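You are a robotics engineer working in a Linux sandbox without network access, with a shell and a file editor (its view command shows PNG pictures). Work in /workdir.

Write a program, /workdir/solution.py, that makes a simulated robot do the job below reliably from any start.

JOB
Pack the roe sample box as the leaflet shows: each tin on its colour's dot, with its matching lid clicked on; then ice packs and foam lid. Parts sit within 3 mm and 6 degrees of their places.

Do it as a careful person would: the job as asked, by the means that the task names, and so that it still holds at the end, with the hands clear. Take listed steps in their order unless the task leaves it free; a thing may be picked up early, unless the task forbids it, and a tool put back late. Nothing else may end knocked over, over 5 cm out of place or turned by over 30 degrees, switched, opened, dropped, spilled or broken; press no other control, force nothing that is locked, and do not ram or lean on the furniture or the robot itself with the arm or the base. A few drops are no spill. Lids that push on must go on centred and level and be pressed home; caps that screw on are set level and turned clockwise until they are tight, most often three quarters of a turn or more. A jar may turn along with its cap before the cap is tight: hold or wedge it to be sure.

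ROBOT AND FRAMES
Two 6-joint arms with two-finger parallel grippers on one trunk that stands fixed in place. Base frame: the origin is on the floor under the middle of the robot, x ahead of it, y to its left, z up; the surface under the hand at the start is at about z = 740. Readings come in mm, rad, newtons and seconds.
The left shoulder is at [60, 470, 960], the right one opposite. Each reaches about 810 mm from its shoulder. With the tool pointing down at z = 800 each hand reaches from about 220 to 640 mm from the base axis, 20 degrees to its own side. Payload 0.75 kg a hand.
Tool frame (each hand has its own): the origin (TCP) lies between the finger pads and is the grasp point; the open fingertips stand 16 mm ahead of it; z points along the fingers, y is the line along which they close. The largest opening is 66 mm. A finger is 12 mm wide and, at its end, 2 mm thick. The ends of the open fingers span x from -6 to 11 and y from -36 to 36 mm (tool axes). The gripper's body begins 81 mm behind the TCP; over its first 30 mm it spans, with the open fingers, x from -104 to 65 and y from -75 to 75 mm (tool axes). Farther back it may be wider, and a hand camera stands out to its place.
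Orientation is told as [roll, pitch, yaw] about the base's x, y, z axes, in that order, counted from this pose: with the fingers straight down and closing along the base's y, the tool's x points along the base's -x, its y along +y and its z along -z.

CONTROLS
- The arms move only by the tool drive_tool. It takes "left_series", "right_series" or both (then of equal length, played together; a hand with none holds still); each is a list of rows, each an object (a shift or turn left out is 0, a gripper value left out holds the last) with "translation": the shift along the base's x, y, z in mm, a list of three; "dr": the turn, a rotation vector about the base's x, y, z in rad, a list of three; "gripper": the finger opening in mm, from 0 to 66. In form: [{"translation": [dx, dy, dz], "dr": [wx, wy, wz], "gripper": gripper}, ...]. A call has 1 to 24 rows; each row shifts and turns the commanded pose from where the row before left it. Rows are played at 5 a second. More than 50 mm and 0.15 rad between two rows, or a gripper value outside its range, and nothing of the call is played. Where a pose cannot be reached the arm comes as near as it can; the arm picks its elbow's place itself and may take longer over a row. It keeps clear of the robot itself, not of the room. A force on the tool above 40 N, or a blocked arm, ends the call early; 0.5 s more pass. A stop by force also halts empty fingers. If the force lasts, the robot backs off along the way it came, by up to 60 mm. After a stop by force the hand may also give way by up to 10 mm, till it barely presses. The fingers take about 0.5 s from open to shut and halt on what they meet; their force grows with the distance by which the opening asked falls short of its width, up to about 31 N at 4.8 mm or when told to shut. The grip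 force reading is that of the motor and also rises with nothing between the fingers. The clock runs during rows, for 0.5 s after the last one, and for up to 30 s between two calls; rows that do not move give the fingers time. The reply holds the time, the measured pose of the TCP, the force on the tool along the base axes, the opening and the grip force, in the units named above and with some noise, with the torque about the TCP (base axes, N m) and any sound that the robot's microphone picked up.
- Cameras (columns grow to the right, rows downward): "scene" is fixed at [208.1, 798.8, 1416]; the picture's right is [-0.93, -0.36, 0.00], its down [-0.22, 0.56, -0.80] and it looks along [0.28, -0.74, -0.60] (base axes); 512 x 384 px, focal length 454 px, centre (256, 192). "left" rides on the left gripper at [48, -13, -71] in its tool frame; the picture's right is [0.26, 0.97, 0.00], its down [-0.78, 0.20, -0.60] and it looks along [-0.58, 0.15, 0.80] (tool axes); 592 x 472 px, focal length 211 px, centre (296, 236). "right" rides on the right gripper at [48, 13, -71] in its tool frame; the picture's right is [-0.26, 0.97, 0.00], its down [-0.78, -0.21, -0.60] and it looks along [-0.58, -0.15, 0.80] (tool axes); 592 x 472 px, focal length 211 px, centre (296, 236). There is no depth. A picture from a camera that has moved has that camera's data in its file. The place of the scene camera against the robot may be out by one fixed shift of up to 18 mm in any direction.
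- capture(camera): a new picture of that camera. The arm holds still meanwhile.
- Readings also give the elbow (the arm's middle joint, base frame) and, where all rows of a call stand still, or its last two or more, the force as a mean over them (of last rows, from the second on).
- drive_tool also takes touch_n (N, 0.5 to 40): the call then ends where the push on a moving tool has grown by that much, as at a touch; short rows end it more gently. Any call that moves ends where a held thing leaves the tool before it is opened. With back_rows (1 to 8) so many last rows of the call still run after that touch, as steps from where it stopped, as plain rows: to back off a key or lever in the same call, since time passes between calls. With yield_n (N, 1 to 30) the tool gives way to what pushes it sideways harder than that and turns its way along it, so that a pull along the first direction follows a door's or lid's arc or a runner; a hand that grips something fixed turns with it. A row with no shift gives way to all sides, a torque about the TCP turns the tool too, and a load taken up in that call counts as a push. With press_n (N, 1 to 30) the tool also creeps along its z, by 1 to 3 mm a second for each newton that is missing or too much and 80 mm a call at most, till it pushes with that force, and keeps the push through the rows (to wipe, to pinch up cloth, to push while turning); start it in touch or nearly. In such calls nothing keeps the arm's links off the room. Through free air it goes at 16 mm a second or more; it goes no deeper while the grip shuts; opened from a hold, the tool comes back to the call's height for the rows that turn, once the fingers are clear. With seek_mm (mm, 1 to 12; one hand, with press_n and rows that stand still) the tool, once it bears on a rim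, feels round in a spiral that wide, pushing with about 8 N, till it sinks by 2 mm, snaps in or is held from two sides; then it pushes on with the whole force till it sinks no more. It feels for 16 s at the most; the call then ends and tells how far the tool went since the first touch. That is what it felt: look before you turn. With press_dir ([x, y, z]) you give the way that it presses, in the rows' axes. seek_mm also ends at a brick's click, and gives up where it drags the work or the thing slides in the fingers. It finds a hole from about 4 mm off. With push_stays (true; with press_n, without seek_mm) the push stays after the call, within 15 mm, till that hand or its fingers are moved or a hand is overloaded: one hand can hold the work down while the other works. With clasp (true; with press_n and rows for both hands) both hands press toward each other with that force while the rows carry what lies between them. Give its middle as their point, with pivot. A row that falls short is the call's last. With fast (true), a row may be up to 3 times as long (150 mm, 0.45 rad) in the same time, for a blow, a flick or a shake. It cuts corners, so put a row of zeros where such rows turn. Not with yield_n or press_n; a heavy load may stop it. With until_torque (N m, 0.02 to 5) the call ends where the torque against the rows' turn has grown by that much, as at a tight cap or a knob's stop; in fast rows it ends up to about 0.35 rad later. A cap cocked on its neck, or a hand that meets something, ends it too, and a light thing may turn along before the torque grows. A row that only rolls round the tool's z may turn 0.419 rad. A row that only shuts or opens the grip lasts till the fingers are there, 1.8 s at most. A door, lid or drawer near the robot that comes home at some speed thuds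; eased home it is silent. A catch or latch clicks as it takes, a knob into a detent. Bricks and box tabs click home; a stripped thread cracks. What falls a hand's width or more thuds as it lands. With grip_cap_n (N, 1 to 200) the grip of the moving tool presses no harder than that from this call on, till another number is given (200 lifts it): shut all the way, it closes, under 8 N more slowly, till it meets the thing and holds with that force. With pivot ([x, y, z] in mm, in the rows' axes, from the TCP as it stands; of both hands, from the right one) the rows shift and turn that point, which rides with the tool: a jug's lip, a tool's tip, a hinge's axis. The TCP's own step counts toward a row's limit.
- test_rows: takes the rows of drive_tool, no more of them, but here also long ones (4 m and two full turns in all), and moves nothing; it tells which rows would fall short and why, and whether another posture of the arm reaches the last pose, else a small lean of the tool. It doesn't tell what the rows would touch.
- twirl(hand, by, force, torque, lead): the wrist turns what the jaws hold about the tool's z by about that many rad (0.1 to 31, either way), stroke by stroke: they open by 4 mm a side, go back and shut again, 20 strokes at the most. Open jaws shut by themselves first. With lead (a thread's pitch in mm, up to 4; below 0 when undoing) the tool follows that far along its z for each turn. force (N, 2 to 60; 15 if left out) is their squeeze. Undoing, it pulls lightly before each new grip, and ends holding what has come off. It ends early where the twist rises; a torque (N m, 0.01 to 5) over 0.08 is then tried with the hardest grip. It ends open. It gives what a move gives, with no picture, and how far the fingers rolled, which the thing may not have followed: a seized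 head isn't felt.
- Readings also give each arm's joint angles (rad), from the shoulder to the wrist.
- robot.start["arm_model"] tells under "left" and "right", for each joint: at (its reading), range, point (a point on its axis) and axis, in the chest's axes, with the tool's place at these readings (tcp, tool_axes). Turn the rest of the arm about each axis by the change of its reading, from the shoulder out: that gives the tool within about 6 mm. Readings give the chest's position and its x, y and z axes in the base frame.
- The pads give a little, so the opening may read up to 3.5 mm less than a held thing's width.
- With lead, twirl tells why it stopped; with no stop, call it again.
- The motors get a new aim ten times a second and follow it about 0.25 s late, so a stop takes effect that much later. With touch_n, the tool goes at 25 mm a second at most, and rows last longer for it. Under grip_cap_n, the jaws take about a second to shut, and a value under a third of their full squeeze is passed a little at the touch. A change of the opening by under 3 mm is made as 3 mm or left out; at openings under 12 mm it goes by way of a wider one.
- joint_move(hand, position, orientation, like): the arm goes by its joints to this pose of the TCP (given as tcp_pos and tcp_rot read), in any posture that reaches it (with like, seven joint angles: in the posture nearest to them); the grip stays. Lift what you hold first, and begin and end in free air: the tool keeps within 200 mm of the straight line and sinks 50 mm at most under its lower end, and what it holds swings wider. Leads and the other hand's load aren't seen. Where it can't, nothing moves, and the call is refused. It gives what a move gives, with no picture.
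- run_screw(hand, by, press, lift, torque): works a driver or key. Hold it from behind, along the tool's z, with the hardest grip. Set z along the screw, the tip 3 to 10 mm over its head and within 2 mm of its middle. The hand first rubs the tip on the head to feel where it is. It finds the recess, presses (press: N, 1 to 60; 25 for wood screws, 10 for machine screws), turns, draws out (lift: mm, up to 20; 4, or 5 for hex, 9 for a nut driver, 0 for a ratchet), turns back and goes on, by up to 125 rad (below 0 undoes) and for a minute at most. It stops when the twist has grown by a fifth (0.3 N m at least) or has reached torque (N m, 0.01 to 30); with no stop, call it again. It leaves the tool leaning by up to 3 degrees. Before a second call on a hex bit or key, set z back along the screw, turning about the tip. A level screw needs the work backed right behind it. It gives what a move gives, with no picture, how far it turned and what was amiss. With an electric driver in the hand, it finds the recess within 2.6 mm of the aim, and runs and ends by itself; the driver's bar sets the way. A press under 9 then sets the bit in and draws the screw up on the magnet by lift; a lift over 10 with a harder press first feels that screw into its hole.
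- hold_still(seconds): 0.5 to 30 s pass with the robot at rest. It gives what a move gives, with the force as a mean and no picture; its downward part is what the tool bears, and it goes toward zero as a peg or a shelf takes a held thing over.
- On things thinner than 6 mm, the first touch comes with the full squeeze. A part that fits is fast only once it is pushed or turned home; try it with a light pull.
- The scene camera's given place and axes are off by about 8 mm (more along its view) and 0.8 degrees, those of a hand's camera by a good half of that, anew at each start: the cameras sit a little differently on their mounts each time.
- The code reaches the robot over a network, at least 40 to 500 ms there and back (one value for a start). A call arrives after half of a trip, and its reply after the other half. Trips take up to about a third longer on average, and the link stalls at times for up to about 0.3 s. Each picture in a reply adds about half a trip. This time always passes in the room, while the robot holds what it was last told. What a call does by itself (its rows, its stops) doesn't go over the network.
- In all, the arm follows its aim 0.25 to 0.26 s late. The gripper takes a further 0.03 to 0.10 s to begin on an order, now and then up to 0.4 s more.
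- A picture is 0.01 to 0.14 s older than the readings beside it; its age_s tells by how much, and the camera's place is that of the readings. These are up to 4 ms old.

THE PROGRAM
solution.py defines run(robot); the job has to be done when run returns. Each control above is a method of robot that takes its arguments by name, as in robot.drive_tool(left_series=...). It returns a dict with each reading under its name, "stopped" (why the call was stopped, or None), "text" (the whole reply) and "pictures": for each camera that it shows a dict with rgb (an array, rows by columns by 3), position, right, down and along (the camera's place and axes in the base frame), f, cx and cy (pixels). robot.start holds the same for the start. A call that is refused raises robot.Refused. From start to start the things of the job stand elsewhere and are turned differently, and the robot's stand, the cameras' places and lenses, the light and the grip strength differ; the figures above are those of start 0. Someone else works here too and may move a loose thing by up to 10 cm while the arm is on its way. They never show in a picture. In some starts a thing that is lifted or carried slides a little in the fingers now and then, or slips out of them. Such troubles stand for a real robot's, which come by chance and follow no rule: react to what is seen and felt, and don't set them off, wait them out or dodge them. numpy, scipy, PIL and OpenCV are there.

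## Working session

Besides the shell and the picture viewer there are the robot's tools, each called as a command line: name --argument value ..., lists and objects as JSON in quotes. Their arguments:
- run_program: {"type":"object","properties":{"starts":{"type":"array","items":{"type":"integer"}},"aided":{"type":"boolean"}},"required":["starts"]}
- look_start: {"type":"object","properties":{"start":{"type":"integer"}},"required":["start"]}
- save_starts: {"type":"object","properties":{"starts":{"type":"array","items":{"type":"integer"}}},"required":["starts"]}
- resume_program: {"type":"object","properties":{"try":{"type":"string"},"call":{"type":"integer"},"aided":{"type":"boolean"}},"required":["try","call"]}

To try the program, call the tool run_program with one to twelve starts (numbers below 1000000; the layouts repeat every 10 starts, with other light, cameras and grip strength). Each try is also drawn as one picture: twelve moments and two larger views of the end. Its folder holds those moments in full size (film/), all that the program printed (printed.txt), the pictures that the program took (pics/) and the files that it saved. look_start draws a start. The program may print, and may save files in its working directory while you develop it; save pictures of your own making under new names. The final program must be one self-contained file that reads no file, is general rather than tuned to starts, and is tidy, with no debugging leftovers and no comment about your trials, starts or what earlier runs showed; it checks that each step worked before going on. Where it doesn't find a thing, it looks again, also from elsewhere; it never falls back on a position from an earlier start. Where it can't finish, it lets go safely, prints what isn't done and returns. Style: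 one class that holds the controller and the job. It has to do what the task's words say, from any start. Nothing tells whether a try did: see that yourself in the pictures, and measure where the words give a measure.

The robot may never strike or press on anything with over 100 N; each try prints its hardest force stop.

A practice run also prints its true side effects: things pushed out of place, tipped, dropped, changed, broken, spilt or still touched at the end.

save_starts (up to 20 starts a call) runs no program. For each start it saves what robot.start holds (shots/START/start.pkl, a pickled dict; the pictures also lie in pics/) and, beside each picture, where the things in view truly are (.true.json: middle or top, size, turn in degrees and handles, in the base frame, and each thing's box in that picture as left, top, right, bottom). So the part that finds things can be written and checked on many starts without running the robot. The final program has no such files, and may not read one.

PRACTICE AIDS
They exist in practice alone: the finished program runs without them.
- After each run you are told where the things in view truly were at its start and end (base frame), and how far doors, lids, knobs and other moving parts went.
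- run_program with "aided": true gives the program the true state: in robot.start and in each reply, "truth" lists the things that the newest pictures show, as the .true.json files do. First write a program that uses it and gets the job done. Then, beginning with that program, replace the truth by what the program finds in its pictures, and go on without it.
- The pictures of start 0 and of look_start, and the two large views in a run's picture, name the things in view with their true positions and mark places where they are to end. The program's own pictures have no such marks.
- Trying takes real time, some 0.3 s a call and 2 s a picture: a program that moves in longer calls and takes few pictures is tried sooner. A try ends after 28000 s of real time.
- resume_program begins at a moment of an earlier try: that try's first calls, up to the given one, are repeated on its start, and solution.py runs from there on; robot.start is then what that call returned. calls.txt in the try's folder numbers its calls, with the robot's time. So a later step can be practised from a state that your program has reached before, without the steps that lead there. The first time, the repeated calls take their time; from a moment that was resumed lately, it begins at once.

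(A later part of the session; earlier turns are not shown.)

```bash
cd /workdir && cat src/b_things.py src/e_survey.py
```

```text
    def prepare(self, view):
        """Sort a picture's pixels: by colour, and by what the hand and the box hide."""
        view.masks = self.colours(view)
        view.hidden = self.cover_up(view, self.carried(view))
        view.boxed = self.cover_up(view, self.carried(view) + [("box", self.box_pose())])

    def sight_standing(self, view, kind, guess, search):
        """Fit a thing that stands on the table, within so many mm of a guess."""
        table, blue, pale = view.masks
        view.backdrop = self.soften(~pale if kind == "cover" else table | blue | (view.boxed > 0))
        span = np.clip(search / self.range_to(view, guess) * view.f / 100, 4, 24)
        rough = self.sight(view, kind, guess, (round(span), round(span * 0.7), 3), hidden=view.boxed).pose
        view.backdrop = None
        eye, middle = carry(inverse(self.box_pose()), [view.camera[:3, 3], guess[:3, 3]])[:, :2]
        before_box = (np.minimum(abs(middle), eye * np.sign(middle)) > SIZE["box"][:2]).any()
        hidden = view.hidden if before_box else view.boxed
        fit = max((self.sight(view, kind, guess, reaches, start, hidden)
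                   for start, reaches in ((rough, (2, 1.5)), (rough, (5, 3, 2, 1.5)), (guess, (4, 2, 1.5)))),
                  key=lambda one: one.count * (one.surprise < 6))
        fit.kind, fit.colour = kind, self.colour_of(view, kind, fit.pose, hidden) if kind in ROUND else None
        least = 0.2 if kind == "cover" else 0.4
        fit.sound = fit.share > (0.5 if kind == "tin" else 0.62) and fit.shown > least and fit.surprise < 6
        return fit

    def sight_thing(self, view, kind, guess, search=6.0):
        """The same, but what is taken for a tin may turn out to be a lid that stands farther off."""
        fits = [self.sight_standing(view, kind, guess, search)]
        if kind == "tin":
            ray = carry(fits[0].pose, [0, 0, SIZE["tin"][2]]) - view.camera[:3, 3]
            shift = ray * (SIZE["lid"][2] - SIZE["tin"][2]) / ray[2]
            fits.append(self.sight_standing(view, "lid", upright(pose(shift) @ fits[0].pose, TABLE), search))
        return max(fits, key=lambda one: one.sound * one.share)

    def below(self, view, slant):
        """The cells of the grid that a camera sees steeply."""
        eye = view.camera[:3, 3]
        return np.linalg.norm(self.grid[..., :2] - eye[:2], axis=2) < slant * (eye[2] - TABLE)

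    def spot_table(self, views):
        """The part of the grid that is surely table: what most steep views agree on, and all between."""
        ayes, votes = np.zeros((2, *self.bare.shape))
        for view in views:
            shown = self.below(view, 0.9) & (self.from_above(view, view.boxed == 0, TABLE) > 0.5)
            ayes += shown & (self.from_above(view, view.masks[0], TABLE) > 0.5)
            votes += shown
        agreed = ((ayes >= 2) & (ayes > 0.7 * votes)).astype(np.uint8)
        agreed = cv2.morphologyEx(agreed, cv2.MORPH_OPEN, np.ones((9, 9))) | self.footprint("box", self.box_pose(), 40)
        labels = cv2.connectedComponents(agreed)[1]
        largest = labels == 1 + np.bincount(labels.ravel())[1:].argmax()
        return cv2.fillConvexPoly(0 * agreed, cv2.convexHull(cv2.findNonZero(largest.astype(np.uint8))), 1) > 0

    def spot_things(self, view):
        """The tins, lids and ice packs that stand on the table in a picture."""
        table, blue, _ = view.masks
        shown = view.boxed == 0
        steep = self.below(view, 1.6)
        solid, guesses = ~table & ~blue & shown, []
        for kind in ROUND:
            radius, _, height = SIZE[kind]
            foot = np.minimum(*(self.from_above(view, solid | ~shown, TABLE + z, 1) for z in (height / 2, height)))
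            around = np.maximum(*(self.from_above(view, ~solid & shown, TABLE + z) for z in (0, height)))
            filled = cv2.filter2D(foot, -1, self.disc(0, radius - 1))
            score = filled + cv2.filter2D(around, -1, self.disc(radius + 1, radius + 7))
            top = cv2.filter2D(self.from_above(view, solid, TABLE + height), -1, self.disc(0, radius))
            score *= (filled > 0.8) & (top > 0.7) & steep
            for cell in np.argwhere((score > 1.3) & (score == cv2.dilate(score, np.ones((17, 17))))):
                guesses.append((kind, pose(self.grid[tuple(cell)] + [0, 0, TABLE])))
        foot = (self.from_above(view, blue & shown, TABLE + SIZE["pack"][2])
                * self.from_above(view, blue | ~shown, TABLE + 10, 1) > 0.5) & steep
        count, labels = cv2.connectedComponents(cv2.morphologyEx(foot.astype(np.uint8), cv2.MORPH_CLOSE, np.ones((3, 3))))
        for label in range(1, count):
            middle, sides, angle = cv2.minAreaRect(self.grid[labels == label][:, :2].astype(np.float32))
            if 95 < max(sides) < 150 and 10 < min(sides) < 45:
                guesses.append(("pack", pose([*middle, TABLE], turn("z", np.radians(angle + 90 * (sides[1] > sides[0]))))))
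        found = []
        for fit in sorted((self.sight_thing(view, *guess) for guess in guesses), key=lambda one: -one.share):
            whole = fit.shown > 0.6 or fit.kind == "pack"
            if fit.sound and whole and all(distance(fit.pose, other.pose) > 28 for other in found):
                found.append(fit)
        return found

    def take_stock(self, view):
        """Bring the list of things on the table up to date with a picture."""
        self.prepare(view)
        table, _, pale = (mask & (view.boxed == 0) for mask in view.masks)
        self.bare |= self.from_above(view, table, TABLE) > 0.5
        self.pale |= self.from_above(view, pale, TABLE + SIZE["cover"][2]) > 0.5
        for thing in self.things:
            middle = ring(0, 0, SIZE[thing.kind][2] / 2, 8, 12)[:, :3]
            if (self.sample(table.astype(np.float32), self.project(view, carry(thing.pose, middle))) > 0.5).all():
                thing.doubt += 1 / self.range_to(view, thing.pose) ** 2
        for fit in self.spot_things(view):
            self.enter(view, fit)
        self.things = [thing for thing in self.things if thing.doubt < 0.3 * thing.weight]

    def enter(self, view, fit):
        """Add a sighting to the list. Records that stand on the same spot are one thing."""
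        same = [thing for thing in self.things if thing.kind != "cover"
                and distance(thing.pose, fit.pose) < (42 if (thing.kind in ROUND) == (fit.kind in ROUND) else 28)]
        if not same:
            same = [Record(votes=Counter(), weight=0.0, doubt=0.0)]
            self.things += same
        thing, *others = sorted(same, key=lambda one: -one.weight)
        for other in others:
            thing.votes += other.votes
            self.forget(other)
        self.note(thing, view, fit)

    def forget(self, thing):
        self.things = [other for other in self.things if other is not thing]

    @staticmethod
    def range_to(view, place):
        return np.linalg.norm(view.camera[:3, 3] - place[:3, 3]) / 100

    def note(self, thing, view, fit):
        """Take a sighting into a thing's record: a near one counts for more, and so does a late one."""
        weight = 2 * fit.share ** 4 * (fit.shown / self.range_to(view, fit.pose)) ** 2
        thing.votes[fit.kind, fit.colour] += weight
        thing.kind, thing.colour = thing.votes.most_common(1)[0][0]
        if thing.kind == fit.kind and (weight > 0.6 * thing.weight or thing.votes[fit.kind, fit.colour] == weight):
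            thing.pose, thing.weight = upright(fit.pose, TABLE), min(weight, 0.1)
        thing.doubt = 0.0

    def sight_held(self, view):
        """Measure how the held thing sits in the fingers, where it may have slid. Gives whether it was found."""
        held, tool = self.held, view.camera @ inverse(self.mount[view.hand])
        axes, best = np.kron(np.eye(2), tool[:3, :3]), Record(share=0.0, count=0)
        for slide, reaches in ((1, (4, 2, 1.5)), (2, (10, 6, 4, 2, 1.5)), (4, (24, 16, 8, 4, 2, 1.5))):
            prior = axes @ np.diag(np.square([1.5 * slide, 0.6, 1.5 * slide, 0.012, 0.04 * slide, 0.012])) @ axes.T
            fit = self.fit(view, held.kind, tool @ held.pose, prior, reaches)
            if fit.count > 1.2 * best.count:
                best = fit
        if best.share > 0.5:
            held.pose = inverse(tool) @ best.pose
        return best.share > 0.5

    def sight_seated(self, view, step):
        """Measure where a thing has come to rest in the box, by its top. Gives its pose in the box, or None."""
        guess = self.box_pose() @ step.seat
        prior = np.diag(np.square([3, 3, 4, 0.08, 0.08, 0.001 if step.kind in ROUND else 0.03]))
        fits = [self.fit(view, step.kind + " top", guess, prior, reaches, raised(guess, height))
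                for height in (0, step.gate / 2, step.gate) for reaches in ((3, 2, 1.5), (8, 4, 2, 1.5))]
        fit = max(fits, key=lambda one: one.count)
        return inverse(self.box_pose()) @ fit.pose if fit.share > 0.6 and fit.count > 24 else None

    def packed(self):
        """What is in the box, as a list of solids."""
        return [(step.kind, self.box_pose() @ step.found) for step in self.steps if step.found is not None]

    def carried(self, view):
        """What the hand holds in a picture, as a list of solids."""
        if self.held is None or self.held.hand != view.hand:
            return []
        return [(self.held.kind, view.camera @ inverse(self.mount[view.hand]) @ self.held.pose)]

    def spot_cover(self, views):
        """Find the foam lid as a pale oblong on the table, and the leaflet as what else is pale behind the box."""
        pale = self.pale & ~self.bare
        signs = pale - 1.5 * self.bare.astype(np.float32)
        steps = np.arange(-84, 85) * CELL
        best = (0.0, None)
        for angle in np.radians(np.arange(0, 180, 3)):
            along, across = abs(np.tensordot(turn("z", -angle)[:2, :2], np.meshgrid(steps, steps, indexing="ij"), 1))
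            outside = np.maximum(along - SIZE["cover"][0], across - SIZE["cover"][1])
            inner, border = (outside < -4).astype(np.float32), ((outside > 4) & (outside < 20)).astype(np.float32)
            score = cv2.filter2D(signs, -1, inner / inner.sum() - 0.5 * border / border.sum(), borderType=cv2.BORDER_CONSTANT)
            cell = np.unravel_index(score.argmax(), score.shape)
            if score[cell] > best[0]:
                best = (score[cell], pose(self.grid[cell] + [0, 0, TABLE], turn("z", angle)))
        self.things = [thing for thing in self.things if thing.kind != "cover"]
        if best[0] > 0.8:
            cover = Record(kind="cover", colour=None, pose=best[1], votes=Counter(), weight=0.01, doubt=0.0)
            self.things.append(cover)
            pale &= ~self.footprint("cover", cover.pose, 40)
            for view in views:
                fit = self.sight_thing(view, "cover", best[1], 15)
                if fit.sound and fit.shown > 0.6:
                    self.note(cover, view, fit)
        pale &= self.grid[..., 0] > self.box_pose()[0, 3] + SIZE["box"][1] + 30
        sheet = cv2.morphologyEx(pale.astype(np.uint8), cv2.MORPH_CLOSE, np.ones((9, 9)))
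        sheet = cv2.morphologyEx(sheet, cv2.MORPH_OPEN, np.ones((25, 25)))
        self.leaflet = np.minimum(LEAFLET_SLOPE * CELL * cv2.distanceTransform(sheet, cv2.DIST_L2, 3), LEAFLET_HEIGHT)

    def footprint(self, kind, place, margin=0.0):
        """The cells of the grid under a thing."""
        along, across = np.moveaxis(abs((self.grid - place[:3, 3]) @ place[:3, :2]), -1, 0)
        a, b, _ = SIZE[kind]
        return np.hypot(along, across) < a + margin if kind in ROUND else (along < a + margin) & (across < b + margin)

    # ------------------------------------------------------------------ looking round

    def sweep(self, hand, shift):
        """Pictures of the table on two arcs round a shoulder, the camera's wide way along the arm."""
        inward, views = (1 if hand == "right" else -1), []
        for radius, twist, bearings in ((430, 1.4, np.linspace(-15, 72, 7)), (545, -1.4, np.linspace(70, -12, 8))):
            for bearing in inward * np.radians(bearings + 6 * shift):
                tip = self.shoulder[hand] + (radius - 25 * abs(shift)) * turn("z", bearing)[:, 0]
                self.travel(hand, pointing([*tip[:2], TABLE + 215], bearing + inward * twist * (-1 if shift else 1), 0))
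                views.append(self.capture(hand))
        return views

    def find_box(self, views):
        """Find the box, and calibrate both arms by it. Gives the further pictures taken."""
        for view in views:
            self.aim_view(view)
            view.score, view.box = self.spot_box(view)
        best = max(views, key=lambda view: view.score)
        if best.score < 1.2:
            raise RuntimeError("the box was not found")
        self.box_found, closer = best.box, []
        for hand in sorted(HANDS, key=lambda one: one != best.hand):
            for height, twist in ((250, 0.0), (210, 0.45), (190, -0.45)):
                tool = self.viewpoint(hand, carry(self.box_pose(), [0, 0, BOX_DECK]), height, twist)
                if tool is not None:
                    self.travel(hand, tool)
                    closer.append(self.look(hand))
                    closer[-1].score, closer[-1].box = self.spot_box(closer[-1])
        votes, calibrated = {pocket: Counter() for pocket in POCKETS}, set()
        for view in sorted(views + closer, key=lambda view: -view.score):
            self.aim_view(view)
            view.score, box = self.spot_box(view)
            clear = view.score > 1.2 and distance(box, self.box_pose()) < 60
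            if (clear or view.hand in calibrated) and self.sight_box(view, box if clear else None):
                calibrated.add(view.hand)
                for pocket in POCKETS:
                    dot = self.box_pose() @ pose([*pocket, BOX_FLOOR])
                    if view.score > 2.5 and view.camera[2, 3] - dot[2, 3] > 1.2 * distance(view.camera, dot):
                        votes[pocket][self.colour_of(view, "dot", dot, self.cover_up(view))] += 1
        self.dots = {pocket: max(COLOURS, key=votes[pocket].__getitem__) for pocket in POCKETS}
        if Counter(self.dots.values()) != Counter(COLOURS * 2):
            raise RuntimeError("the dots could not be read")
        return closer

    def survey(self, shift):
        """Look over the whole table; the first time, also calibrate cameras and arms, and list the steps."""
        views = []
        if not self.steps:
            self.start_calibration()
        for hand in HANDS:
            if self.opening[hand] < WIDE - 1:
                self.grip(hand, WIDE)
            mine = self.sweep(hand, shift)
            if not self.steps and not self.calibrate_camera(hand, mine):
                raise RuntimeError(f"the {hand} camera could not be calibrated")
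            views += mine
        if not self.steps:
            views += self.find_box(views)
        self.bare[:] = self.pale[:] = False
        for view in views:
            self.aim_view(view)
            self.take_stock(view)
        self.spot_cover(views)
        self.table = self.spot_table(views)
        self.steps = self.steps or self.list_steps()

    def list_steps(self):
        """What goes where, in the leaflet's order."""
        seats = [(kind, self.dots[pocket], pose([*pocket, SEAT[kind][0]])) for kind in ROUND for pocket in POCKETS]
        seats += [("pack", None, pose([x, 0, SEAT["pack"][0]], turn("z", np.pi / 2))) for x in SLOTS]
        seats += [("cover", None, pose([0, 0, SEAT["cover"][0]]))]
        return [Record(kind=kind, colour=colour, seat=seat, gate=SEAT[kind][1], opening=GRASP[kind][1] + SEAT[kind][2],
                       found=None, presses=0, done=False) for kind, colour, seat in seats]
```

```bash
cd /workdir && cat src/c_move.py src/d_plan.py
```

```text
    # ------------------------------------------------------------------ moving

    def keep_readings(self, reply):
        self.reply = reply
        self.snaps += "snap" in reply["text"]
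        for hand in HANDS:
            turned = Rotation.from_euler("xyz", reply[hand + "_tcp_rot"]).as_matrix()
            self.read[hand] = pose(reply[hand + "_tcp_pos"], turned) @ TOOL_DOWN
            self.opening[hand] = reply[hand + "_opening"]

    def play(self, hand, rows, **options):
        """Play rows, in as many calls as they need. Gives the reason for a stop, or None."""
        for first in range(0, len(rows), 24):
            self.keep_readings(self.robot.drive_tool(**{hand + "_series": rows[first:first + 24]}, **options))
            if self.reply["stopped"]:
                self.slack[hand] = np.zeros(6)
                break
        if self.slipped():
            raise RuntimeError("it slipped out of the fingers")
        return self.reply["stopped"]

    def slipped(self):
        return self.held is not None and self.opening[self.held.hand] < GRASP[self.held.kind][1] - 6

    def follow(self, hand, path, rest=0, **options):
        """Lead the tool through true poses, taking up the slack of each joint that turns back."""
        before, taken = self.read[hand], self.slack[hand]
        joints, rows = self.joints_for(hand, before), []
        for goal in path:
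            ahead = self.joints_for(hand, self.read_pose(hand, goal))
            self.slack[hand] = np.clip(self.slack[hand] + 3 * (ahead - joints), -SLACK, SLACK)
            aim = self.forward(hand, ahead + self.slack[hand] - taken)
            step = between(before, aim)
            count = int(max(np.linalg.norm(step[:3]) / 45, np.linalg.norm(step[3:]) / 0.14)) + 1
            rows += [{"translation": (step[:3] / count).tolist(), "dr": (step[3:] / count).tolist()}] * count
            joints, before = ahead, aim
        return self.play(hand, rows + [{}] * rest, **options)

    def straight(self, start, end, stride):
        step = between(start, end)
        count = int(max(np.linalg.norm(step[:3]), 300 * np.linalg.norm(step[3:])) / stride) + 1
        return [nudge(start, step * k / count) for k in range(1, count + 1)]

    def swing(self, hand, start, end, stride=35):
        """A path round the shoulder's axis, on which the wrist doesn't wind up."""
        def polar(tool):
            x, y, _ = tool[:3, 3] - self.shoulder[hand]
            bearing = np.arctan2(y, x)
            twist = wrap(np.arctan2(-tool[0, 1], tool[1, 1]) - bearing)
            rest = Rotation.from_matrix(turn("z", -bearing - twist) @ tool[:3, :3] @ TOOL_DOWN[:3, :3]).as_rotvec()
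            return np.r_[np.hypot(x, y), tool[2, 3], bearing, twist, rest]

        first, last = polar(start), polar(end)
        scale = np.r_[1, 1, max(first[0], last[0]), [280] * 4]
        path = []
        for radius, z, bearing, twist, *rest in np.linspace(first, last, int(np.linalg.norm((last - first) * scale) / stride) + 2)[1:]:
            x, y, _ = self.shoulder[hand] + radius * turn("z", bearing)[:, 0]
            path.append(pose([x, y, z], turn("z", bearing + twist) @ Rotation.from_rotvec(rest).as_matrix()) @ TOOL_DOWN)
        return path

    def detour(self, hand, path):
        """The path, bent up and toward the robot if it comes near the leaflet."""
        points, solids = self.gripper_points(self.opening[hand]), [PLINTH]
        if self.held and self.held.hand == hand:
            points = np.vstack([points, carry(self.held.pose, self.rim(self.held.kind))])
        bulge = abs(np.sin(np.linspace(0, np.pi, len(path) + 1)))[1:] ** 0.7
        paths = [np.array([pose([-back * b, 0, back * b / 2]) @ tool for b, tool in zip(bulge, path)]) for back in (0, 40, 80)]

        def risk(tools):
            gaps = self.clearance(np.vstack([carry(tool, points) for tool in tools]), solids).reshape(len(tools), -1).min(1)
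            return (np.maximum(20 - gaps, 0) ** 2).sum() + 400 * np.isinf(self.strain(hand, tools)).sum()

        return list(min(paths, key=risk))

    def glide(self, hand, goal, stride=12, **options):
        return self.follow(hand, self.straight(self.tool(hand), goal, stride), **options)

    def lower(self, hand, goal):
        """Bring the fingers over a pose and then down to it, by the readings. Gives whether they got there."""
        for _ in range(12):
            miss = between(self.tool(hand), goal)[:3]
            aside = np.hypot(*miss[:2])
            if aside < 2.8 and miss[2] > -1.5:
                return True
            down = 0 if aside > 4 else np.clip(miss[2], -10, 0)
            if self.push(hand) > 16 or self.creep(hand, [*miss[:2], down]):
                break
        return False

    def push(self, hand):
        """How hard the tool bears down, the joints' friction included."""
        return self.reply[hand + "_wrist_force"][2]

    def grip(self, hand, opening, **options):
        self.play(hand, [{"gripper": float(opening)}, {}], **options)

    def capture(self, hand):
        return self.make_view(hand, self.robot.capture(camera=hand)["pictures"][hand])

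    def look(self, hand):
        view = self.capture(hand)
        self.aim_view(view)
        return view

    def creep(self, hand, shift, **options):
        """A short straight step. It has no turn in it, for the wrist follows small turns badly."""
        read = self.read[hand]
        change = self.joints_for(hand, pose(shift) @ read) - self.joints_for(hand, read)
        self.slack[hand] = np.clip(self.slack[hand] + change, -SLACK, SLACK)
        count = int(np.linalg.norm(shift) / 6) + 1
        return self.play(hand, [{"translation": (np.array(shift) / count).tolist()}] * count, **options)

    def bearing(self, hand, point):
        return np.arctan2(*(point[:2] - self.shoulder[hand][:2])[::-1])

    @staticmethod
    def fingertip(tool):
        """The point with which the closed fingertips bear on something level."""
        return carry(tool, [0 if abs(tool[2, 0]) < 0.1 else -np.copysign(4.8, tool[2, 0]), 0, TIP])

    def lowest(self, tool):
        """Height of the lowest point of the fingers and of what they hold."""
        points = np.array([[0.0, 0.0, TIP]])
        if self.held:
            points = np.vstack([points, carry(self.held.pose, corners(*SIZE[self.held.kind][:2], 0))])
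        return carry(tool, points)[:, 2].min()

    def travel(self, hand, goal):
        """Go up, across and down to a pose, with the other arm out of the way."""
        for other in set(HANDS) - {hand} - self.parked:
            self.park(other)
        self.parked.discard(hand)
        self.cross(hand, goal)

    def cross(self, hand, goal):
        start = self.tool(hand)
        level = CLEAR + (SIZE["cover"][2] if any(kind == "cover" for kind, _ in self.packed()) else 0)
        first, last = (raised(tool, max(level - self.lowest(tool), 0)) for tool in (start, goal))
        if np.linalg.norm(between(start, goal) * [1, 1, 0, 100, 100, 100]) < 15:
            first = last = start if start[2, 3] > goal[2, 3] else goal
        rise = self.straight(start, first, 20)
        stop = self.follow(hand, rise + rise[-1:] + self.detour(hand, self.swing(hand, first, last)), rest=1)
        if not stop and last[2, 3] > goal[2, 3] + 1:
            stop = self.glide(hand, goal, rest=1)
        if stop:
            raise RuntimeError(f"the {hand} arm was stopped: {stop}")

    def park(self, hand):
        self.cross(hand, pointing([*(self.shoulder[hand][:2] + [290, 0]), TABLE + 240], 0, 0))
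        self.parked.add(hand)

    def push_direction(self, hand):
        """The way to shift the aim so that the soft arm pushes straight down, in mm for each newton."""
        tip = carry(self.read[hand], [0, 0, TIP])
        frames = self.links(hand, self.joints_for(hand, self.read[hand]))[1:]
        levers = np.array([np.cross(axes[:, k], tip - origin) for (origin, axes), k in zip(frames, (2, 1, 1, 0, 1, 0))])
        return -levers.T @ (levers[:, 2] / STIFFNESS) / 1000

    # ------------------------------------------------------------------ planning

    @staticmethod
    def gripper_points(opening):
        """Points on the outside of the gripper, in the tool's frame."""
        points = []
        for back in (0, 6, 12, 18, 26, 40, 56, 72):
            inner, outer, thick = np.minimum([4.8 + 0.35 * back, 4.8 + 0.21 * back, 2.4 + 0.4 * back], [25, 20, 28])
            for side in (-1, 1):
                points += [(x * inner, side * (opening / 2 + 0.1 * back), TIP - back) for x in (-1, 1)]
                points += [(x * outer, side * (opening / 2 + thick), TIP - back) for x in (-1, 0, 1)]
        points += [(x, y, z) for x in (-25, 25) for y in range(-75, 76, 15) for z in (-72, -110)]
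        points += [(x, y, z) for x, z in ((42, -68), (60, -68), (65, -88), (65, -111)) for y in (-24, -8, 8, 24)]
        points += [(x, y, z) for x, z in ((-60, -81), (-85, -81), (-104, -90), (-115, -115)) for y in (-24, 0, 24)]
        return np.array(points + [(x, y, -170) for x in (-35, 35) for y in (-35, 35)], float)

    @staticmethod
    def rim(kind):
        """Points round a thing's underside."""
        a, b, _ = SIZE[kind]
        edges = [ring(0, 0, 0, a, 12)] if kind in ROUND else [line(*corners(a, b, 0)[[k - 1, k]], 9) for k in range(4)]
        return np.vstack(edges)[:, :3]

    def obstacles(self, without=None):
        """Upright solids, each as (pose, half length, half width, height, radius of its corners)."""
        box, (a, b, height) = self.box_pose(), SIZE["box"]
        solids = [PLINTH, (box, a, b, BOX_DECK, 0)]
        for side in (-1, 1):
            solids.append((box @ pose([side * (a - BOX_WALL / 2), 0, 0]), BOX_WALL / 2, b, height, 0))
            solids.append((box @ pose([0, side * (b - BOX_WALL / 2), 0]), a, BOX_WALL / 2, height, 0))
        for kind, place in self.packed() + [(thing.kind, thing.pose) for thing in self.things if thing is not without]:
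            solids.append((place, *SIZE[kind], SIZE[kind][0] if kind in ROUND else 0))
            if kind == "cover":
                solids.append((place, *HANDLE, 0))
        return solids

    def cells(self, points):
        """The cells of the grid under some points, as an index."""
        return tuple(np.clip(((points[:, :2] - self.grid[0, 0, :2]) / CELL).astype(int), 0, np.array(self.bare.shape) - 1).T)

    def clearance(self, points, solids):
        """How far each point is from the nearest solid or the leaflet; 25 at the most."""
        sheet = self.leaflet[self.cells(points)]
        gaps = np.where(sheet > 0, np.minimum((points[:, 2] - TABLE - sheet) / LEAFLET_SLOPE, 25), 25)
        for place, a, b, height, radius in solids:
            near = (points[:, 2] < place[2, 3] + height + 25) & (abs(points[:, :2] - place[:2, 3]) < np.hypot(a, b) + 25).all(1)
            local = (points[near] - place[:3, 3]) @ place[:3, :3]
            over = abs(local[:, :2]) - [a - radius, b - radius]
            aside = np.linalg.norm(np.maximum(over, 0), axis=1) + np.minimum(over.max(1), 0) - radius
            above = local[:, 2] - height
            gap = np.hypot(np.maximum(aside, 0), np.maximum(above, 0)) + np.minimum(np.maximum(aside, above), 0)
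            gaps[near] = np.minimum(gaps[near], gap)
        return gaps

    def strain(self, hand, tools):
        """How hard each of some poses is for the arm; infinite where it is out of reach."""
        joints = self.joints_for(hand, tools)
        margin = np.minimum(joints - JOINT_LOW, JOINT_HIGH - joints).min(-1)
        stretch = np.maximum(1.3 - joints[..., 2], 0)
        cost = 0.06 / (np.maximum(margin, 0) + 0.04) + 0.2 * (joints[..., 3] ** 2 + joints[..., 5] ** 2) + 6 * stretch ** 2
        return np.where(margin > 0, cost, np.inf)

    def rate(self, hand, places, holds, opening, solids):
        """Cost of the tool's pose for each place of a thing (rows) and each hold on it (columns)."""
        tools = (places[:, None] @ holds[None]).reshape(-1, 4, 4)
        cost = np.maximum(self.strain(hand, tools), self.strain(hand, raised(tools, 85)))
        able = np.isfinite(cost)
        if able.any():
            points = self.gripper_points(opening) @ np.swapaxes(tools[able, :3, :3], 1, 2) + tools[able, None, :3, 3]
            gaps = self.clearance(points.reshape(-1, 3), solids).reshape(points.shape[:2]).min(1)
            free = (gaps > 0) & (points[..., 2].min(1) > TABLE)
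            cost[able] += np.where(free, 10 / (np.maximum(gaps, 0) + 2), np.inf)
        return cost.reshape(len(places), len(holds))

    @staticmethod
    def alike(kind, place, free=False):
        """The poses in which a thing looks the same, or with free, those of any heading."""
        count = 24 if kind in ROUND or free else 2
        return np.array([place @ pose(rotation=turn("z", 2 * np.pi * k / count)) for k in range(count)])

    @staticmethod
    def holds(kind):
        """Ways to take a thing: the tool's poses on it before and after the grip has aligned it, and their costs."""
        tilts = np.radians(np.arange(0 if kind in ROUND else -45, 51, 5))
        slides = (0, -20, 20, -40, 40) if kind == "pack" else (0, -15, 15) if kind == "cover" else (0,)
        sides = np.radians((0, -8, 8, -16, 16) if kind == "pack" else (0,))
        ways = [(tilt, slide, side) for tilt in tilts for slide in slides for side in sides]
        before = [pointing([slide, 0, GRASP[kind][0]], 0, tilt, side) for tilt, slide, side in ways]
        after = [pointing([slide, 0, GRASP[kind][0]], 0, tilt) for tilt, slide, _ in ways]
        return np.array(before), np.array(after), np.array([2 * t ** 2 + abs(s) / 12 + 40 * abs(a) for t, s, a in ways])

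    def due(self):
        """The open steps of the first kind that isn't all in; among them the order is free."""
        left = [step for step in self.steps if not step.done]
        return [step for step in left if step.kind == left[0].kind]

    def rate_seat(self, hand, step, holds):
        """The poses in which a thing can take its seat, and the cost of each of them with each hold."""
        places = self.alike(step.kind, self.box_pose() @ step.seat)
        return places, self.rate(hand, places, holds, step.opening, self.obstacles())

    def seating(self, colour):
        """For each hand, the cost of seating a thing of the kind that is due with each hold."""
        steps = [step for step in self.due() if step.colour == colour]
        after = self.holds(steps[0].kind)[1]
        return {hand: np.min([self.rate_seat(hand, step, after)[1].min(0) for step in steps], 0) for hand in HANDS}

    def choose_grasp(self, kind, place, solids, seating):
        """The best way to take a thing. For a change of grip on the way, a hold that leans a little reaches widest."""
        before, after, costs = self.holds(kind)
        relay = RELAY_COST + 20 * (np.arccos(np.clip(-after[:, 2, 2], -1, 1)) - 0.35) ** 2
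        places, best = self.alike(kind, place), Record(cost=np.inf, hand=None, direct=False)
        for hand in HANDS:
            total = self.rate(hand, places, before, GRASP[kind][2], solids) + costs + np.minimum(seating[hand], relay)
            which, way = np.unravel_index(total.argmin(), total.shape)
            if total[which, way] < best.cost:
                best = Record(cost=total[which, way], hand=hand, place=places[which], hold=before[way],
                              opening=GRASP[kind][2], draw=0, direct=seating[hand][way] < relay[way])
        return best

    def choose_draw(self, kind, place, solids, seating):
        """The best way to draw a thing with a fingertip to where it can be taken."""
        leans = np.radians(np.mgrid[-40:41:20, 15:61:5, -30:31:10].reshape(3, -1).T)
        best = Record(cost=np.inf)
        for start in self.alike(kind, place):
            tip = carry(start, DRAW[kind])
            holds = {hand: inverse(start) @ np.array([pointing(tip, self.bearing(hand, tip) + twist, tilt, side)
                                                      for twist, tilt, side in leans]) for hand in HANDS}
            costs = {hand: 0 for hand in HANDS}
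            for length in range(0, 220, 20):
                end = start @ pose([-length, 0, 0])
                costs = {hand: np.maximum(costs[hand], self.rate(hand, end[None], holds[hand], 0, solids)[0]) for hand in HANDS}
                hand = min(HANDS, key=lambda one: costs[one].min())
                cost, rim = costs[hand].min() + length / 20, carry(end, self.rim(kind))
                if cost >= best.cost or self.clearance(rim, solids).min() < 6 or not self.table[self.cells(rim)].all():
                    break
                cost += self.choose_grasp(kind, end, solids, seating).cost
                if cost < best.cost:
                    best = Record(cost=cost, hand=hand, place=start, hold=holds[hand][costs[hand].argmin()], opening=0, draw=length)
        return best

    def choose_spot(self):
        """A free spot on the table for the held thing, from which it can best go on to its seat; else where it came from."""
        held, solids, seating = self.held, self.obstacles(), self.seating(self.held.colour)
        (_, b, _), (_, after, hold_costs) = SIZE[held.kind], self.holds(held.kind)
        bare = cv2.morphologyEx(self.bare.astype(np.uint8), cv2.MORPH_CLOSE, np.ones((5, 5)))
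        room = CELL * cv2.distanceTransform(bare & self.table, cv2.DIST_L2, 3)[::8, ::8].ravel()
        points = self.grid[::8, ::8].reshape(-1, 3) + [0, 0, TABLE]
        grown = [(place, a + 50, b + 50, height, radius + 50) for place, a, b, height, radius in solids]
        room = np.minimum(room, self.clearance(points, grown) + 50) - b
        free = room > 18
        points, room = points[free], room[free]
        if not free.any():
            return held.origin

        def ease(hand, holds):
            facing = np.array([pose(point, turn("z", self.bearing(hand, point))) for point in points])
            tools = (facing[:, None] @ holds).reshape(-1, 4, 4)
            return np.maximum(self.strain(hand, tools), self.strain(hand, raised(tools, 85))).reshape(len(points), -1)

        promise = ease(held.hand, self.alike(held.kind, np.eye(4)) @ inverse(held.pose)).min(1) + 60 / room
        onward = {hand: hold_costs + np.minimum(seating[hand], RELAY_COST * (1 + (hand == held.hand))) for hand in HANDS}
        promise += np.min([(ease(hand, after) + onward[hand]).min(1) for hand in HANDS], 0)
        best, tried, rim = (np.inf, held.origin), 0, self.rim(held.kind)
        for point in points[np.argsort(promise)[:100]]:
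            places = self.alike(held.kind, pose(point), free=True)
            costs = self.rate(held.hand, places, inverse(held.pose)[None], GRASP[held.kind][2], solids)[:, 0]
            costs += [20 / gap if gap > 12 else np.inf for gap in (self.clearance(carry(p, rim), solids).min() for p in places)]
            for which in np.argsort(costs)[:1 if held.kind in ROUND else 8]:
                if costs[which] < best[0]:
                    grasp = self.choose_grasp(held.kind, places[which], solids, seating)
                    onward = grasp.cost if grasp.direct or grasp.hand != held.hand else min(grasp.cost + RELAY_COST, 100)
                    best = min(best, (costs[which] + onward, places[which]), key=lambda one: one[0])
                    tried += 1
            if tried > 24 and best[0] < RELAY_COST or tried > 100:
                break
        return best[1]

    def viewpoint(self, hand, target, height, twist=0.0):
        """A pose from which the hand's camera has a point in its clear field, as steeply as it can; or None."""
        for tilt in np.radians(np.arange(0, 56, 5)):
            bearing = self.bearing(hand, target) + twist
            tool = pointing([0, 0, 0], bearing, tilt)
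            ray = (tool @ self.mount[hand])[:3, :3] @ [0, -0.6, 1]
            tool[:3, 3] = target + ray * height / ray[2] - tool[:3, :3] @ self.mount[hand][:3, 3]
            gaps = self.clearance(carry(tool, self.gripper_points(WIDE)), self.obstacles())
            if self.strain(hand, tool) < 2.5 and gaps.min() > 20:
                return tool
        return None
```

```bash
cd /workdir && ls runs | tail -30 && cat sm.py && cat dev.py && cat x4.py && cat x6.py && grep -l "left the tool" runs/*/printed.txt runs/*/calls.txt 2>/dev/null | head -30
```

```text
011_start8
012_start4
012_start7
012_start8
013_start8
014_start8
015_start0
015_start4
015_start7
016_start1
016_start2
016_start3
016_start5
016_start6
016_start9
019_start1
019_start2
019_start5
019_start9
020_start3
021_start20
021_start21
021_start22
021_start23
021_start24
021_start25
021_start26
021_start27
021_start28
021_start29
import sys,re,glob,collections
for d in sorted(sum((glob.glob('/workdir/runs/%s*'%a) for a in sys.argv[1:]),[])):
    L=open(d+'/log.txt').read().split('\n');out=[];cur=None
    for l in L:
        w=l.split()
        if len(w)<2: continue
        if w[1]=='choose_thing': out.append('|%s %s%s%s%s'%(w[0],w[2][0].upper(),w[3][0] if w[3]!='None' else '',[x for x in w if x in('left','right')][0][0],w[-1]))
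        elif w[1]=='recover': out.append('!'+'-'.join(l.split("'")[1].split()[-2:]))
        elif w[1]=='set_down' and 'RAISED' not in l: out.append('sd')
        elif w[1]=='play': out.append('seek' if 'sank' in l or 'felt' in l or 'feel' in l else '' if 'heard: snap' in l and 'stopped' not in l else 'PLAY('+l.split('op',1)[1][5:70].strip()+')')
        elif w[1]=='draw': out.append('DRAW')
        elif w[1]=='survey': out.append('SURVEY')
        elif '   press False' in l: out.append('noclick')
        elif 'Error' in l and 'RAISED' not in l: out.append(l[:80])
    print(d[-11:],' '.join(x for x in out if x)[:int(1500)])
import pickle,time,copy
np.set_printoptions(suppress=True,linewidth=200,precision=2)
class Tap:
    def __init__(s,robot): s.r=robot;s.start=robot.start;s.Refused=robot.Refused;s.n=0;s.f=open('calls.pkl','wb');pickle.dump(s.start,s.f);s.last=s.start
    def __getattr__(s,name):
        def call(**k):
            rep=getattr(s.r,name)(**k);s.n+=1;s.last=rep
            slim={a:b for a,b in rep.items() if a!='pictures'};slim['pictures']={c:{a:(cv2.imencode('.png',b)[1] if a=='rgb' else b) for a,b in p.items()} for c,p in rep.get('pictures',{}).items()}
            pickle.dump((name,k,slim),s.f);s.f.flush();return rep
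        return call
LOG=open('log.txt','w')
def log(*a): print(*a,file=LOG,flush=True)
def hold_pose(at,yaw,tilt):
    R=turn('z',yaw)@turn('y',-tilt)@TOOL_DOWN[:3,:3]
    return pose(np.array(at,float)-TIP*R[:,2],R)
def up(p,z): return nudge(p,np.array([0,0,z,0,0,0.]))
def save_state(p):
    import types
    pickle.dump({k:v for k,v in vars(p).items() if k not in('robot','reply') and not isinstance(v,types.FunctionType)},open('state.pkl','wb'))
def instrument(p,r):
    D=[1,1,1,57.3,57.3,57.3];stack=[]
    def wrapm(name,pre=None,post=None):
        f=getattr(p,name)
        def g(*a,**k):
            if pre: log(r.n,name,pre(*a,**k))
            try: o=f(*a,**k)
            except Exception as e:
                if pre: log(r.n,name,'RAISED',repr(e))
                raise
            if post:
                s=post(o,*a,**k)
                if s is not None: log(r.n,' ',name,s)
            return o
        setattr(p,name,g)
    def F(h): return 'F%s op%.1f %s %s'%(np.array(p.reply[h+'_wrist_force']).round(),p.opening[h],(p.reply['stopped'] or '')[:90],' '.join(l for l in p.reply['text'].split('\n') if 'heard' in l.lower()))
    def truth_rel(kind,at):
        T=r.last.get('truth')
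        if not T: return ''
        T=T['things'] if isinstance(T,dict) else T
        B=[t for t in T if 'sample' in t['name']]
        if not B: return ''
        c=np.array(B[0]['centre'][:2]+[740.]);e=at-p.box_pose()[:3,3]+[0,0,SIZE[kind][2]/2 if kind!='cover' else 22]
        C=[t for t in T if {'tin':'roe tin','lid':'tin lid','pack':'pack','cover':'box lid'}[kind] in t['name']]
        if not C: return ''
        m=min(C,key=lambda t:np.linalg.norm(t['centre']-c-e));return 'est-true %s'%(e-(m['centre']-c)).round(1)
    last={}
    FF=open('fits.pkl','wb')
    def fitpost(o,view,kind,*a,**k):
        if kind!='fingers': pickle.dump((r.n,kind,{a:getattr(view,a) for a in ('hand','camera','f','centre','opening','read')},{a:b for a,b in vars(o).items()},p.mount,p.balance),FF);FF.flush()
        if kind not in last or o.count>last[kind].count: last[kind]=o
    def q(kind):
        o=last.pop(kind,None);return '-' if o is None else '%.2f/%d'%(o.share,o.count)
    wrapm('fit',post=fitpost);wrapm('look',post=lambda o,*a:last.clear())
    cur={}
    def inspre(step,seat): cur['step']=step;return '%s %s %s'%(step.kind,step.seat[:2,3],p.held.hand)
    def alignpost(o):
        c=p.carrying();s=p.box_pose()@cur['step'].seat;h=p.held.hand;ax=turn('z',p.bearing(h,c[:3,3]))
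        return '%s box %s cont %s held %s rel(rad,tan,z) %s lean %.1f yaw %.1f inhand %s %s'%(o,q('box'),q('contents'),q(p.held.kind),((c-s)[:3,3]@ax).round(1),np.degrees(lean(c)),np.degrees(wrap(heading(c)-heading(s),np.pi)),p.held.pose[:3,3].round(1),truth_rel(p.held.kind,c[:3,3]))
    wrapm('insert',inspre,lambda o,*a:o);wrapm('align',post=alignpost)
    wrapm('sink',post=lambda o,g:'%s %s'%((between(g,p.carrying())*D).round(1),F(p.held.hand)))
    wrapm('choose_thing',post=lambda o:'%s %s %s %s cost %.1f tilt %.0f'%(o[1].kind,o[1].colour,o[1].pose[:2,3].round(),o[0].hand,o[0].cost,np.degrees(np.arccos(-o[0].hold[2,2]*.999999))))
    wrapm('pick',lambda:'',lambda o:p.held and 'held %s op %.1f'%(p.held.pose[:3,3].round(1),p.opening[p.held.hand]))
    wrapm('learn',post=lambda o,v,f:'%s %.2f/%d/%.2f sur %.1f step %s'%(f.kind,f.share,f.count,f.shown,f.surprise,(f.step*D).round(1)) if hasattr(f,'kind') else None)
    wrapm('lower',post=lambda o,h,g,**k:'%s %s %s'%(o,(between(g,p.tool(h))*D).round(1),F(h)))
    wrapm('set_down',lambda:'');wrapm('choose_spot',post=lambda o:None if o is None else o[:2,3])
    wrapm('draw',lambda h,t,ho,l:(h,l));wrapm('press',lambda h,s:cur.update(press=1) or p.snaps>s.snaps,lambda o,h,s:cur.update(press=0) or ('clicked' if p.snaps>s.snaps else 'False'))
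    wrapm('creep',post=lambda o,h,*a,**k:'%s %s'%(((p.tool(h)[:3,3]-(p.box_pose()@cur['step'].seat)[:3,3])).round(1),F(h)) if cur.get('press') else None)
    wrapm('sight_seated',post=lambda o,v,s:'box %s top %s %s %s'%(q('box'),q(s.kind+' top'),None if o is None else (between(s.seat,o)*D).round(1),'' if o is None else truth_rel(s.kind,(p.box_pose()@o)[:3,3])))
    wrapm('detour',post=lambda o,h,pa:'%.0f'%max(distance(a,b) for a,b in zip(o,pa)) if max(distance(a,b) for a,b in zip(o,pa))>1 else None)
    g0=p.go_on
    def go_on(go):
        try: g0(go)
        except RuntimeError as e: log(r.n,'recover',repr(e));raise
    p.go_on=go_on
    wrapm('look_round',lambda x:x);wrapm('survey',lambda *a:a)
    wrapm('play',post=lambda o,h,*a,**k:F(h) if o or 'heard' in p.reply['text'] else None)
def run(robot):
    import traceback
    r=Tap(robot);p=Packer(r);instrument(p,r)
    try: p.work()
    except Exception as e: log(traceback.format_exc());print(r.n,repr(e))
    print(r.n,'done',sum(s.done for s in p.steps))
def run(robot):
    import traceback
    r=Tap(robot);p=Packer(r);instrument(p,r)
    ls=p.list_steps
    def l(): ls();p.steps=p.steps[12:]
    p.list_steps=l
    pl=p.play
    def play(h,rows,**k):
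        o=pl(h,rows,**k)
        if 'press_n' in k: log(r.n,'  pressplay',carry(p.tool(h),[0,0,TIP]).round(1),r.last[h+'_wrist_force'],o)
        return o
    p.play=play
    try: p.work()
    except Exception as e: log(traceback.format_exc());print(r.n,repr(e))
    print(r.n,'done',sum(s.done for s in p.steps))
```

```bash
cd /workdir && python3 sm.py 021 && ls runs/021_start24 && grep -n "slipped" runs/*/log.txt | head
```

```text
021_start20 SURVEY |77 Tor15 |107 Tol35 |137 Tyr45 |170 Tbl45 |203 Tyl20 sd |224 Tyr5 |254 Tbl20 sd |275 Tbr10 |306 Lyr20 |346 Lbr10 |382 Lol30 |419 Lol35 |454 Lbl45 |489 Lyl15 sd |510 Lyr5 |548 Pr0 |578 Pl25 |611 Cr20
021_start21 SURVEY |78 Tyr0 |108 Tbr30 |136 Tol45 sd |157 Tor10 |187 Tol45 |218 Tyl15 sd |237 Tyr5 |266 Tbl30 sd |286 Tbr0 |316 Lbr20 |352 Lol40 |390 Lbr45 |431 Lol30 |472 Lyl20 sd |493 Lyr5 |531 Lyl15 sd |553 Lyr5 |591 Pr0 |620 Pr25 |651 Cr10 !sit-well !sit-well !sit-well !sit-well !sit-well !sit-well !sit-well
021_start22 SURVEY |77 Tol20 |108 Tol35 |138 Tbl45 |169 Tyl15 sd |189 Tyr15 |218 Tyl15 sd |237 Tyr30 seek |269 Tbl15 sd |290 Tbr20 |319 Lol25 |357 Lbr35 |394 Lol40 |435 Lbl30 |475 Lyl15 sd |496 Lyr15 |533 Lyl15 sd |555 Lyr30 |593 Pr15 |622 Pl30 |654 Cr45
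021_start23 SURVEY |78 Tol10 |106 Tol25 |134 Tbl20 |163 Tyr35 |193 Tbl40 |223 Tyl25 |253 Lol10 |290 Lol20 |326 Lbl15 |362 Lbl30 |401 Lyl45 |437 Lyl30 |476 Pr10 |508 Pl35 DRAW |529 Pl25 |559 Cr40
021_start24 SURVEY |79 Tyr5 |110 Tor15 |138 Tbr20 |167 Tor25 |196 Tyl15 sd |216 Tyr0 |246 Tbl25 sd |266 Tbr0 !the-fingers |286 Tbr0 |315 Lbr0 |350 Lyr10 |385 Lor0 |421 Lyr30 |458 Lbr45 !been-seen |475 Lol15 sd |496 Lor5 |535 Lbl25 sd |557 Lbr0 |596 Pr0 |626 Pr0 |658 Cr5 !the-fingers SURVEY SURVEY
021_start25 SURVEY |77 Tol20 sd |97 Tor15 |127 Tyl20 sd |147 Tyr10 |176 Tyl15 sd |196 Tyr15 seek |228 Tol20 sd |249 Tor30 |278 Tbl30 sd |297 Tbr10 |326 Tbl35 sd |346 Tbr20 |376 Lbr15 |413 Lor45 |448 Lor50 |488 Lyl15 sd |509 Lyr10 |547 Lbl15 sd |568 Lbr20 |607 Lyl15 sd |628 Lyr15 |665 Pr0 |695 Pr25 sd |717 Pr25 |747 Cr20
021_start26 SURVEY |77 Tol20 |106 Tol40 |134 Tbl45 seek !go-in seek |185 Tyl20 sd |205 Tyr25 |235 Tyl20 sd |255 Tyr20 |287 Tbl25 sd |308 Tbr20 |344 Lol25 |382 Lol40 |418 Lbl35 |456 Lbl45 |495 Lyl15 sd |518 Lyr15 |557 Lyl45 sd |580 Lyr30 |619 Pr15 |650 Pl25 |682 Cr25
021_start27 SURVEY |77 Tol20 |105 Tol30 |135 Tbl40 |164 Tbl50 |192 Tyl25 sd |211 Tyr10 |240 Tyl15 sd |259 Tyr15 |288 Lol20 |327 Lol35 |364 Lbl40 |402 Lbl35 |440 Lyl15 sd |461 Lyr10 |499 Lyl15 sd |521 Lyr15 |559 Pr5 |591 Pl20 |624 Cr35
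021_start28 SURVEY |77 Tol35 !been-seen |88 Tol35 |118 Tol40 sd |140 Tol20 |168 Tbl15 sd |188 Tbr25 |219 Tyl15 sd |241 Tyr20 |272 Tyl25 sd |292 Tyr20 |322 Tbl50 sd |344 Tbr20 !go-in |389 Lbr10 |427 Lor35 |467 Lol30 |504 Lyl15 sd |524 Lyr5 |561 Lyl15 sd |583 Lyr15 |621 Lbl15 sd |644 Lbr25 |680 Pr0 |710 Pl20 |741 Cr30
021_start29 SURVEY |77 Tor35 |108 Tyl15 sd |126 Tyr30 |157 Tol25 sd |177 Tor25 seek |208 Tbl25 sd |226 Tbr30 |257 Tbl30 sd |275 Tbr25 |307 Tyl45 sd |325 Tyr0 |355 Lor20 |389 Lbr25 |429 Lyl20 sd |451 Lyr5 |490 Lbl15 sd |512 Lbr10 |550 Lol15 sd |572 Lor30 |609 Lyl15 sd |631 Lyr15 |669 Pr5 |698 Pr25 sd |719 Pr25 |751 Cr20 !sit-well
calls.pkl
calls.txt
film
film.png
fits.pkl
log.txt
pics
printed.txt
solution.py
runs/021_start24/log.txt:144:280 insert RAISED RuntimeError('it slipped out of the fingers')
runs/021_start24/log.txt:145:280 recover RuntimeError('it slipped out of the fingers')
runs/021_start24/log.txt:424:678 insert RAISED RuntimeError('it slipped out of the fingers')
runs/021_start24/log.txt:425:678 recover RuntimeError('it slipped out of the fingers')
```

```bash
cd /workdir && ls runs/021_start24/film && tail -40 runs/021_start24/log.txt | cut -c1-220
```

```text
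00_0s.png
01_41s.png
02_72s.png
03_118s.png
04_206s.png
05_288s.png
06_356s.png
07_496s.png
08_685s.png
09_887s.png
10_988s.png
11_1154s.png
623   insert True
626   sight_seated box 0.91/29 top 0.94/62 [ 0.6  1.3 -1.5  1.1 -0.5 -0.2] 
626 pick 
626   choose_thing pack None [ 338. -242.] right cost 3.0 tilt 0
629   learn pack 0.86/76/1.00 sur 1.1 step [ 0.2  1.2 -1.  -0.1  0.  -0.3]
631   learn pack 0.80/90/1.00 sur 0.8 step [-0.1  0.6 -0.5 -0.1  0.2  0.1]
634   learn pack 0.81/91/1.00 sur 0.6 step [ 0.2 -0.1  0.2  0.1  0.2 -0.1]
637   lower True [-1.2 -0.9 -0.7 -0.1  0.1  0.3] F[-0. -1.  4.] op44.1  
638   pick held [-0.9 -0.  45.8] op 19.1
638 insert pack [-122.    0.] right
641   align True box 0.84/63 cont 0.74/142 held 0.78/67 rel(rad,tan,z) [  5.3 -13.9  57.2] lean 0.5 yaw -0.5 inhand [-1.5  0.1 48.4] 
643   align True box 0.84/46 cont 0.77/140 held 0.88/75 rel(rad,tan,z) [ 4.2 -8.4 41.2] lean 0.4 yaw 0.3 inhand [-1.5  0.3 48.1] 
645   align True box 0.88/50 cont 0.75/131 held 0.89/76 rel(rad,tan,z) [ 1.1 -7.5 40.1] lean 0.4 yaw 0.0 inhand [-1.5  0.2 48. ] 
646   sink [ 0.2 -1.6  1.3 -0.2  0.5  0. ] F[-1. -1.  3.] op19.1  
647   sink [ 0.6 -0.8 -0.3 -0.1  0.3  0.1] F[2. 1. 4.] op19.1  
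648   sink [ 0.6  0.1  0.3 -0.1  0.3  0.1] F[3. 2. 4.] op19.1  
649   align True box 0.98/47 cont 0.71/108 held 0.89/76 rel(rad,tan,z) [ 1.  -3.  23.1] lean 0.6 yaw 0.1 inhand [-1.2  0.3 48.2] 
650   sink [ 0.3  0.1 -0.2  0.1  0.6  0.1] F[3. 2. 3.] op19.1  
651   sink [-0.6 -0.3 -0.6  0.   0.8  0.1] F[ 0. -0.  3.] op19.1  
652   sink [-0.2 -0.6 -0.   0.   0.8  0.1] F[-1. -1.  3.] op19.1  
653   align True box 1.00/27 cont 0.71/93 held 0.88/75 rel(rad,tan,z) [-0.5 -0.3 12.4] lean 0.6 yaw 0.1 inhand [-1.3  0.4 48.6] 
654   sink [0.2 0.  0.3 0.2 0.6 0.1] F[-1. -1.  3.] op19.1  
655   sink [ 0.1  0.5  0.9  0.3  0.5 -0. ] F[2. 2. 4.] op19.1  
655   insert True
658   sight_seated box 0.98/47 top 0.89/59 [ 1.2  0.7 -2.6  2.2 -0.9 -0.3] 
658 pick 
658   choose_thing cover None [ 381. -682.] right cost 1.3 tilt 5
667   learn cover 1.00/103/0.56 sur 0.6 step [ 4.9  0.4 -0.4 -0.   0.1 -0. ]
669   learn cover 1.00/90/0.49 sur 0.5 step [ 0.4  0.   0.1 -0.1  0.2 -0. ]
672   learn cover 1.00/82/0.45 sur 0.3 step [ 0.1 -0.5 -0.  -0.   0.1  0. ]
675   lower True [-1.1  0.4 -0.4  0.2 -0.1 -0.1] F[0. 0. 5.] op56.1  
676   pick held [-3.   0.  45.1] op 25.2
676 insert cover [0. 0.] right
678 insert RAISED RuntimeError('it slipped out of the fingers')
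678 recover RuntimeError('it slipped out of the fingers')
678 look_round [ 504.54 -420.47  740.  ]
684 pick 
684 survey (1.0,)
749 survey (-1.0,)
813 pick RAISED LookupError('none was found within reach')
```

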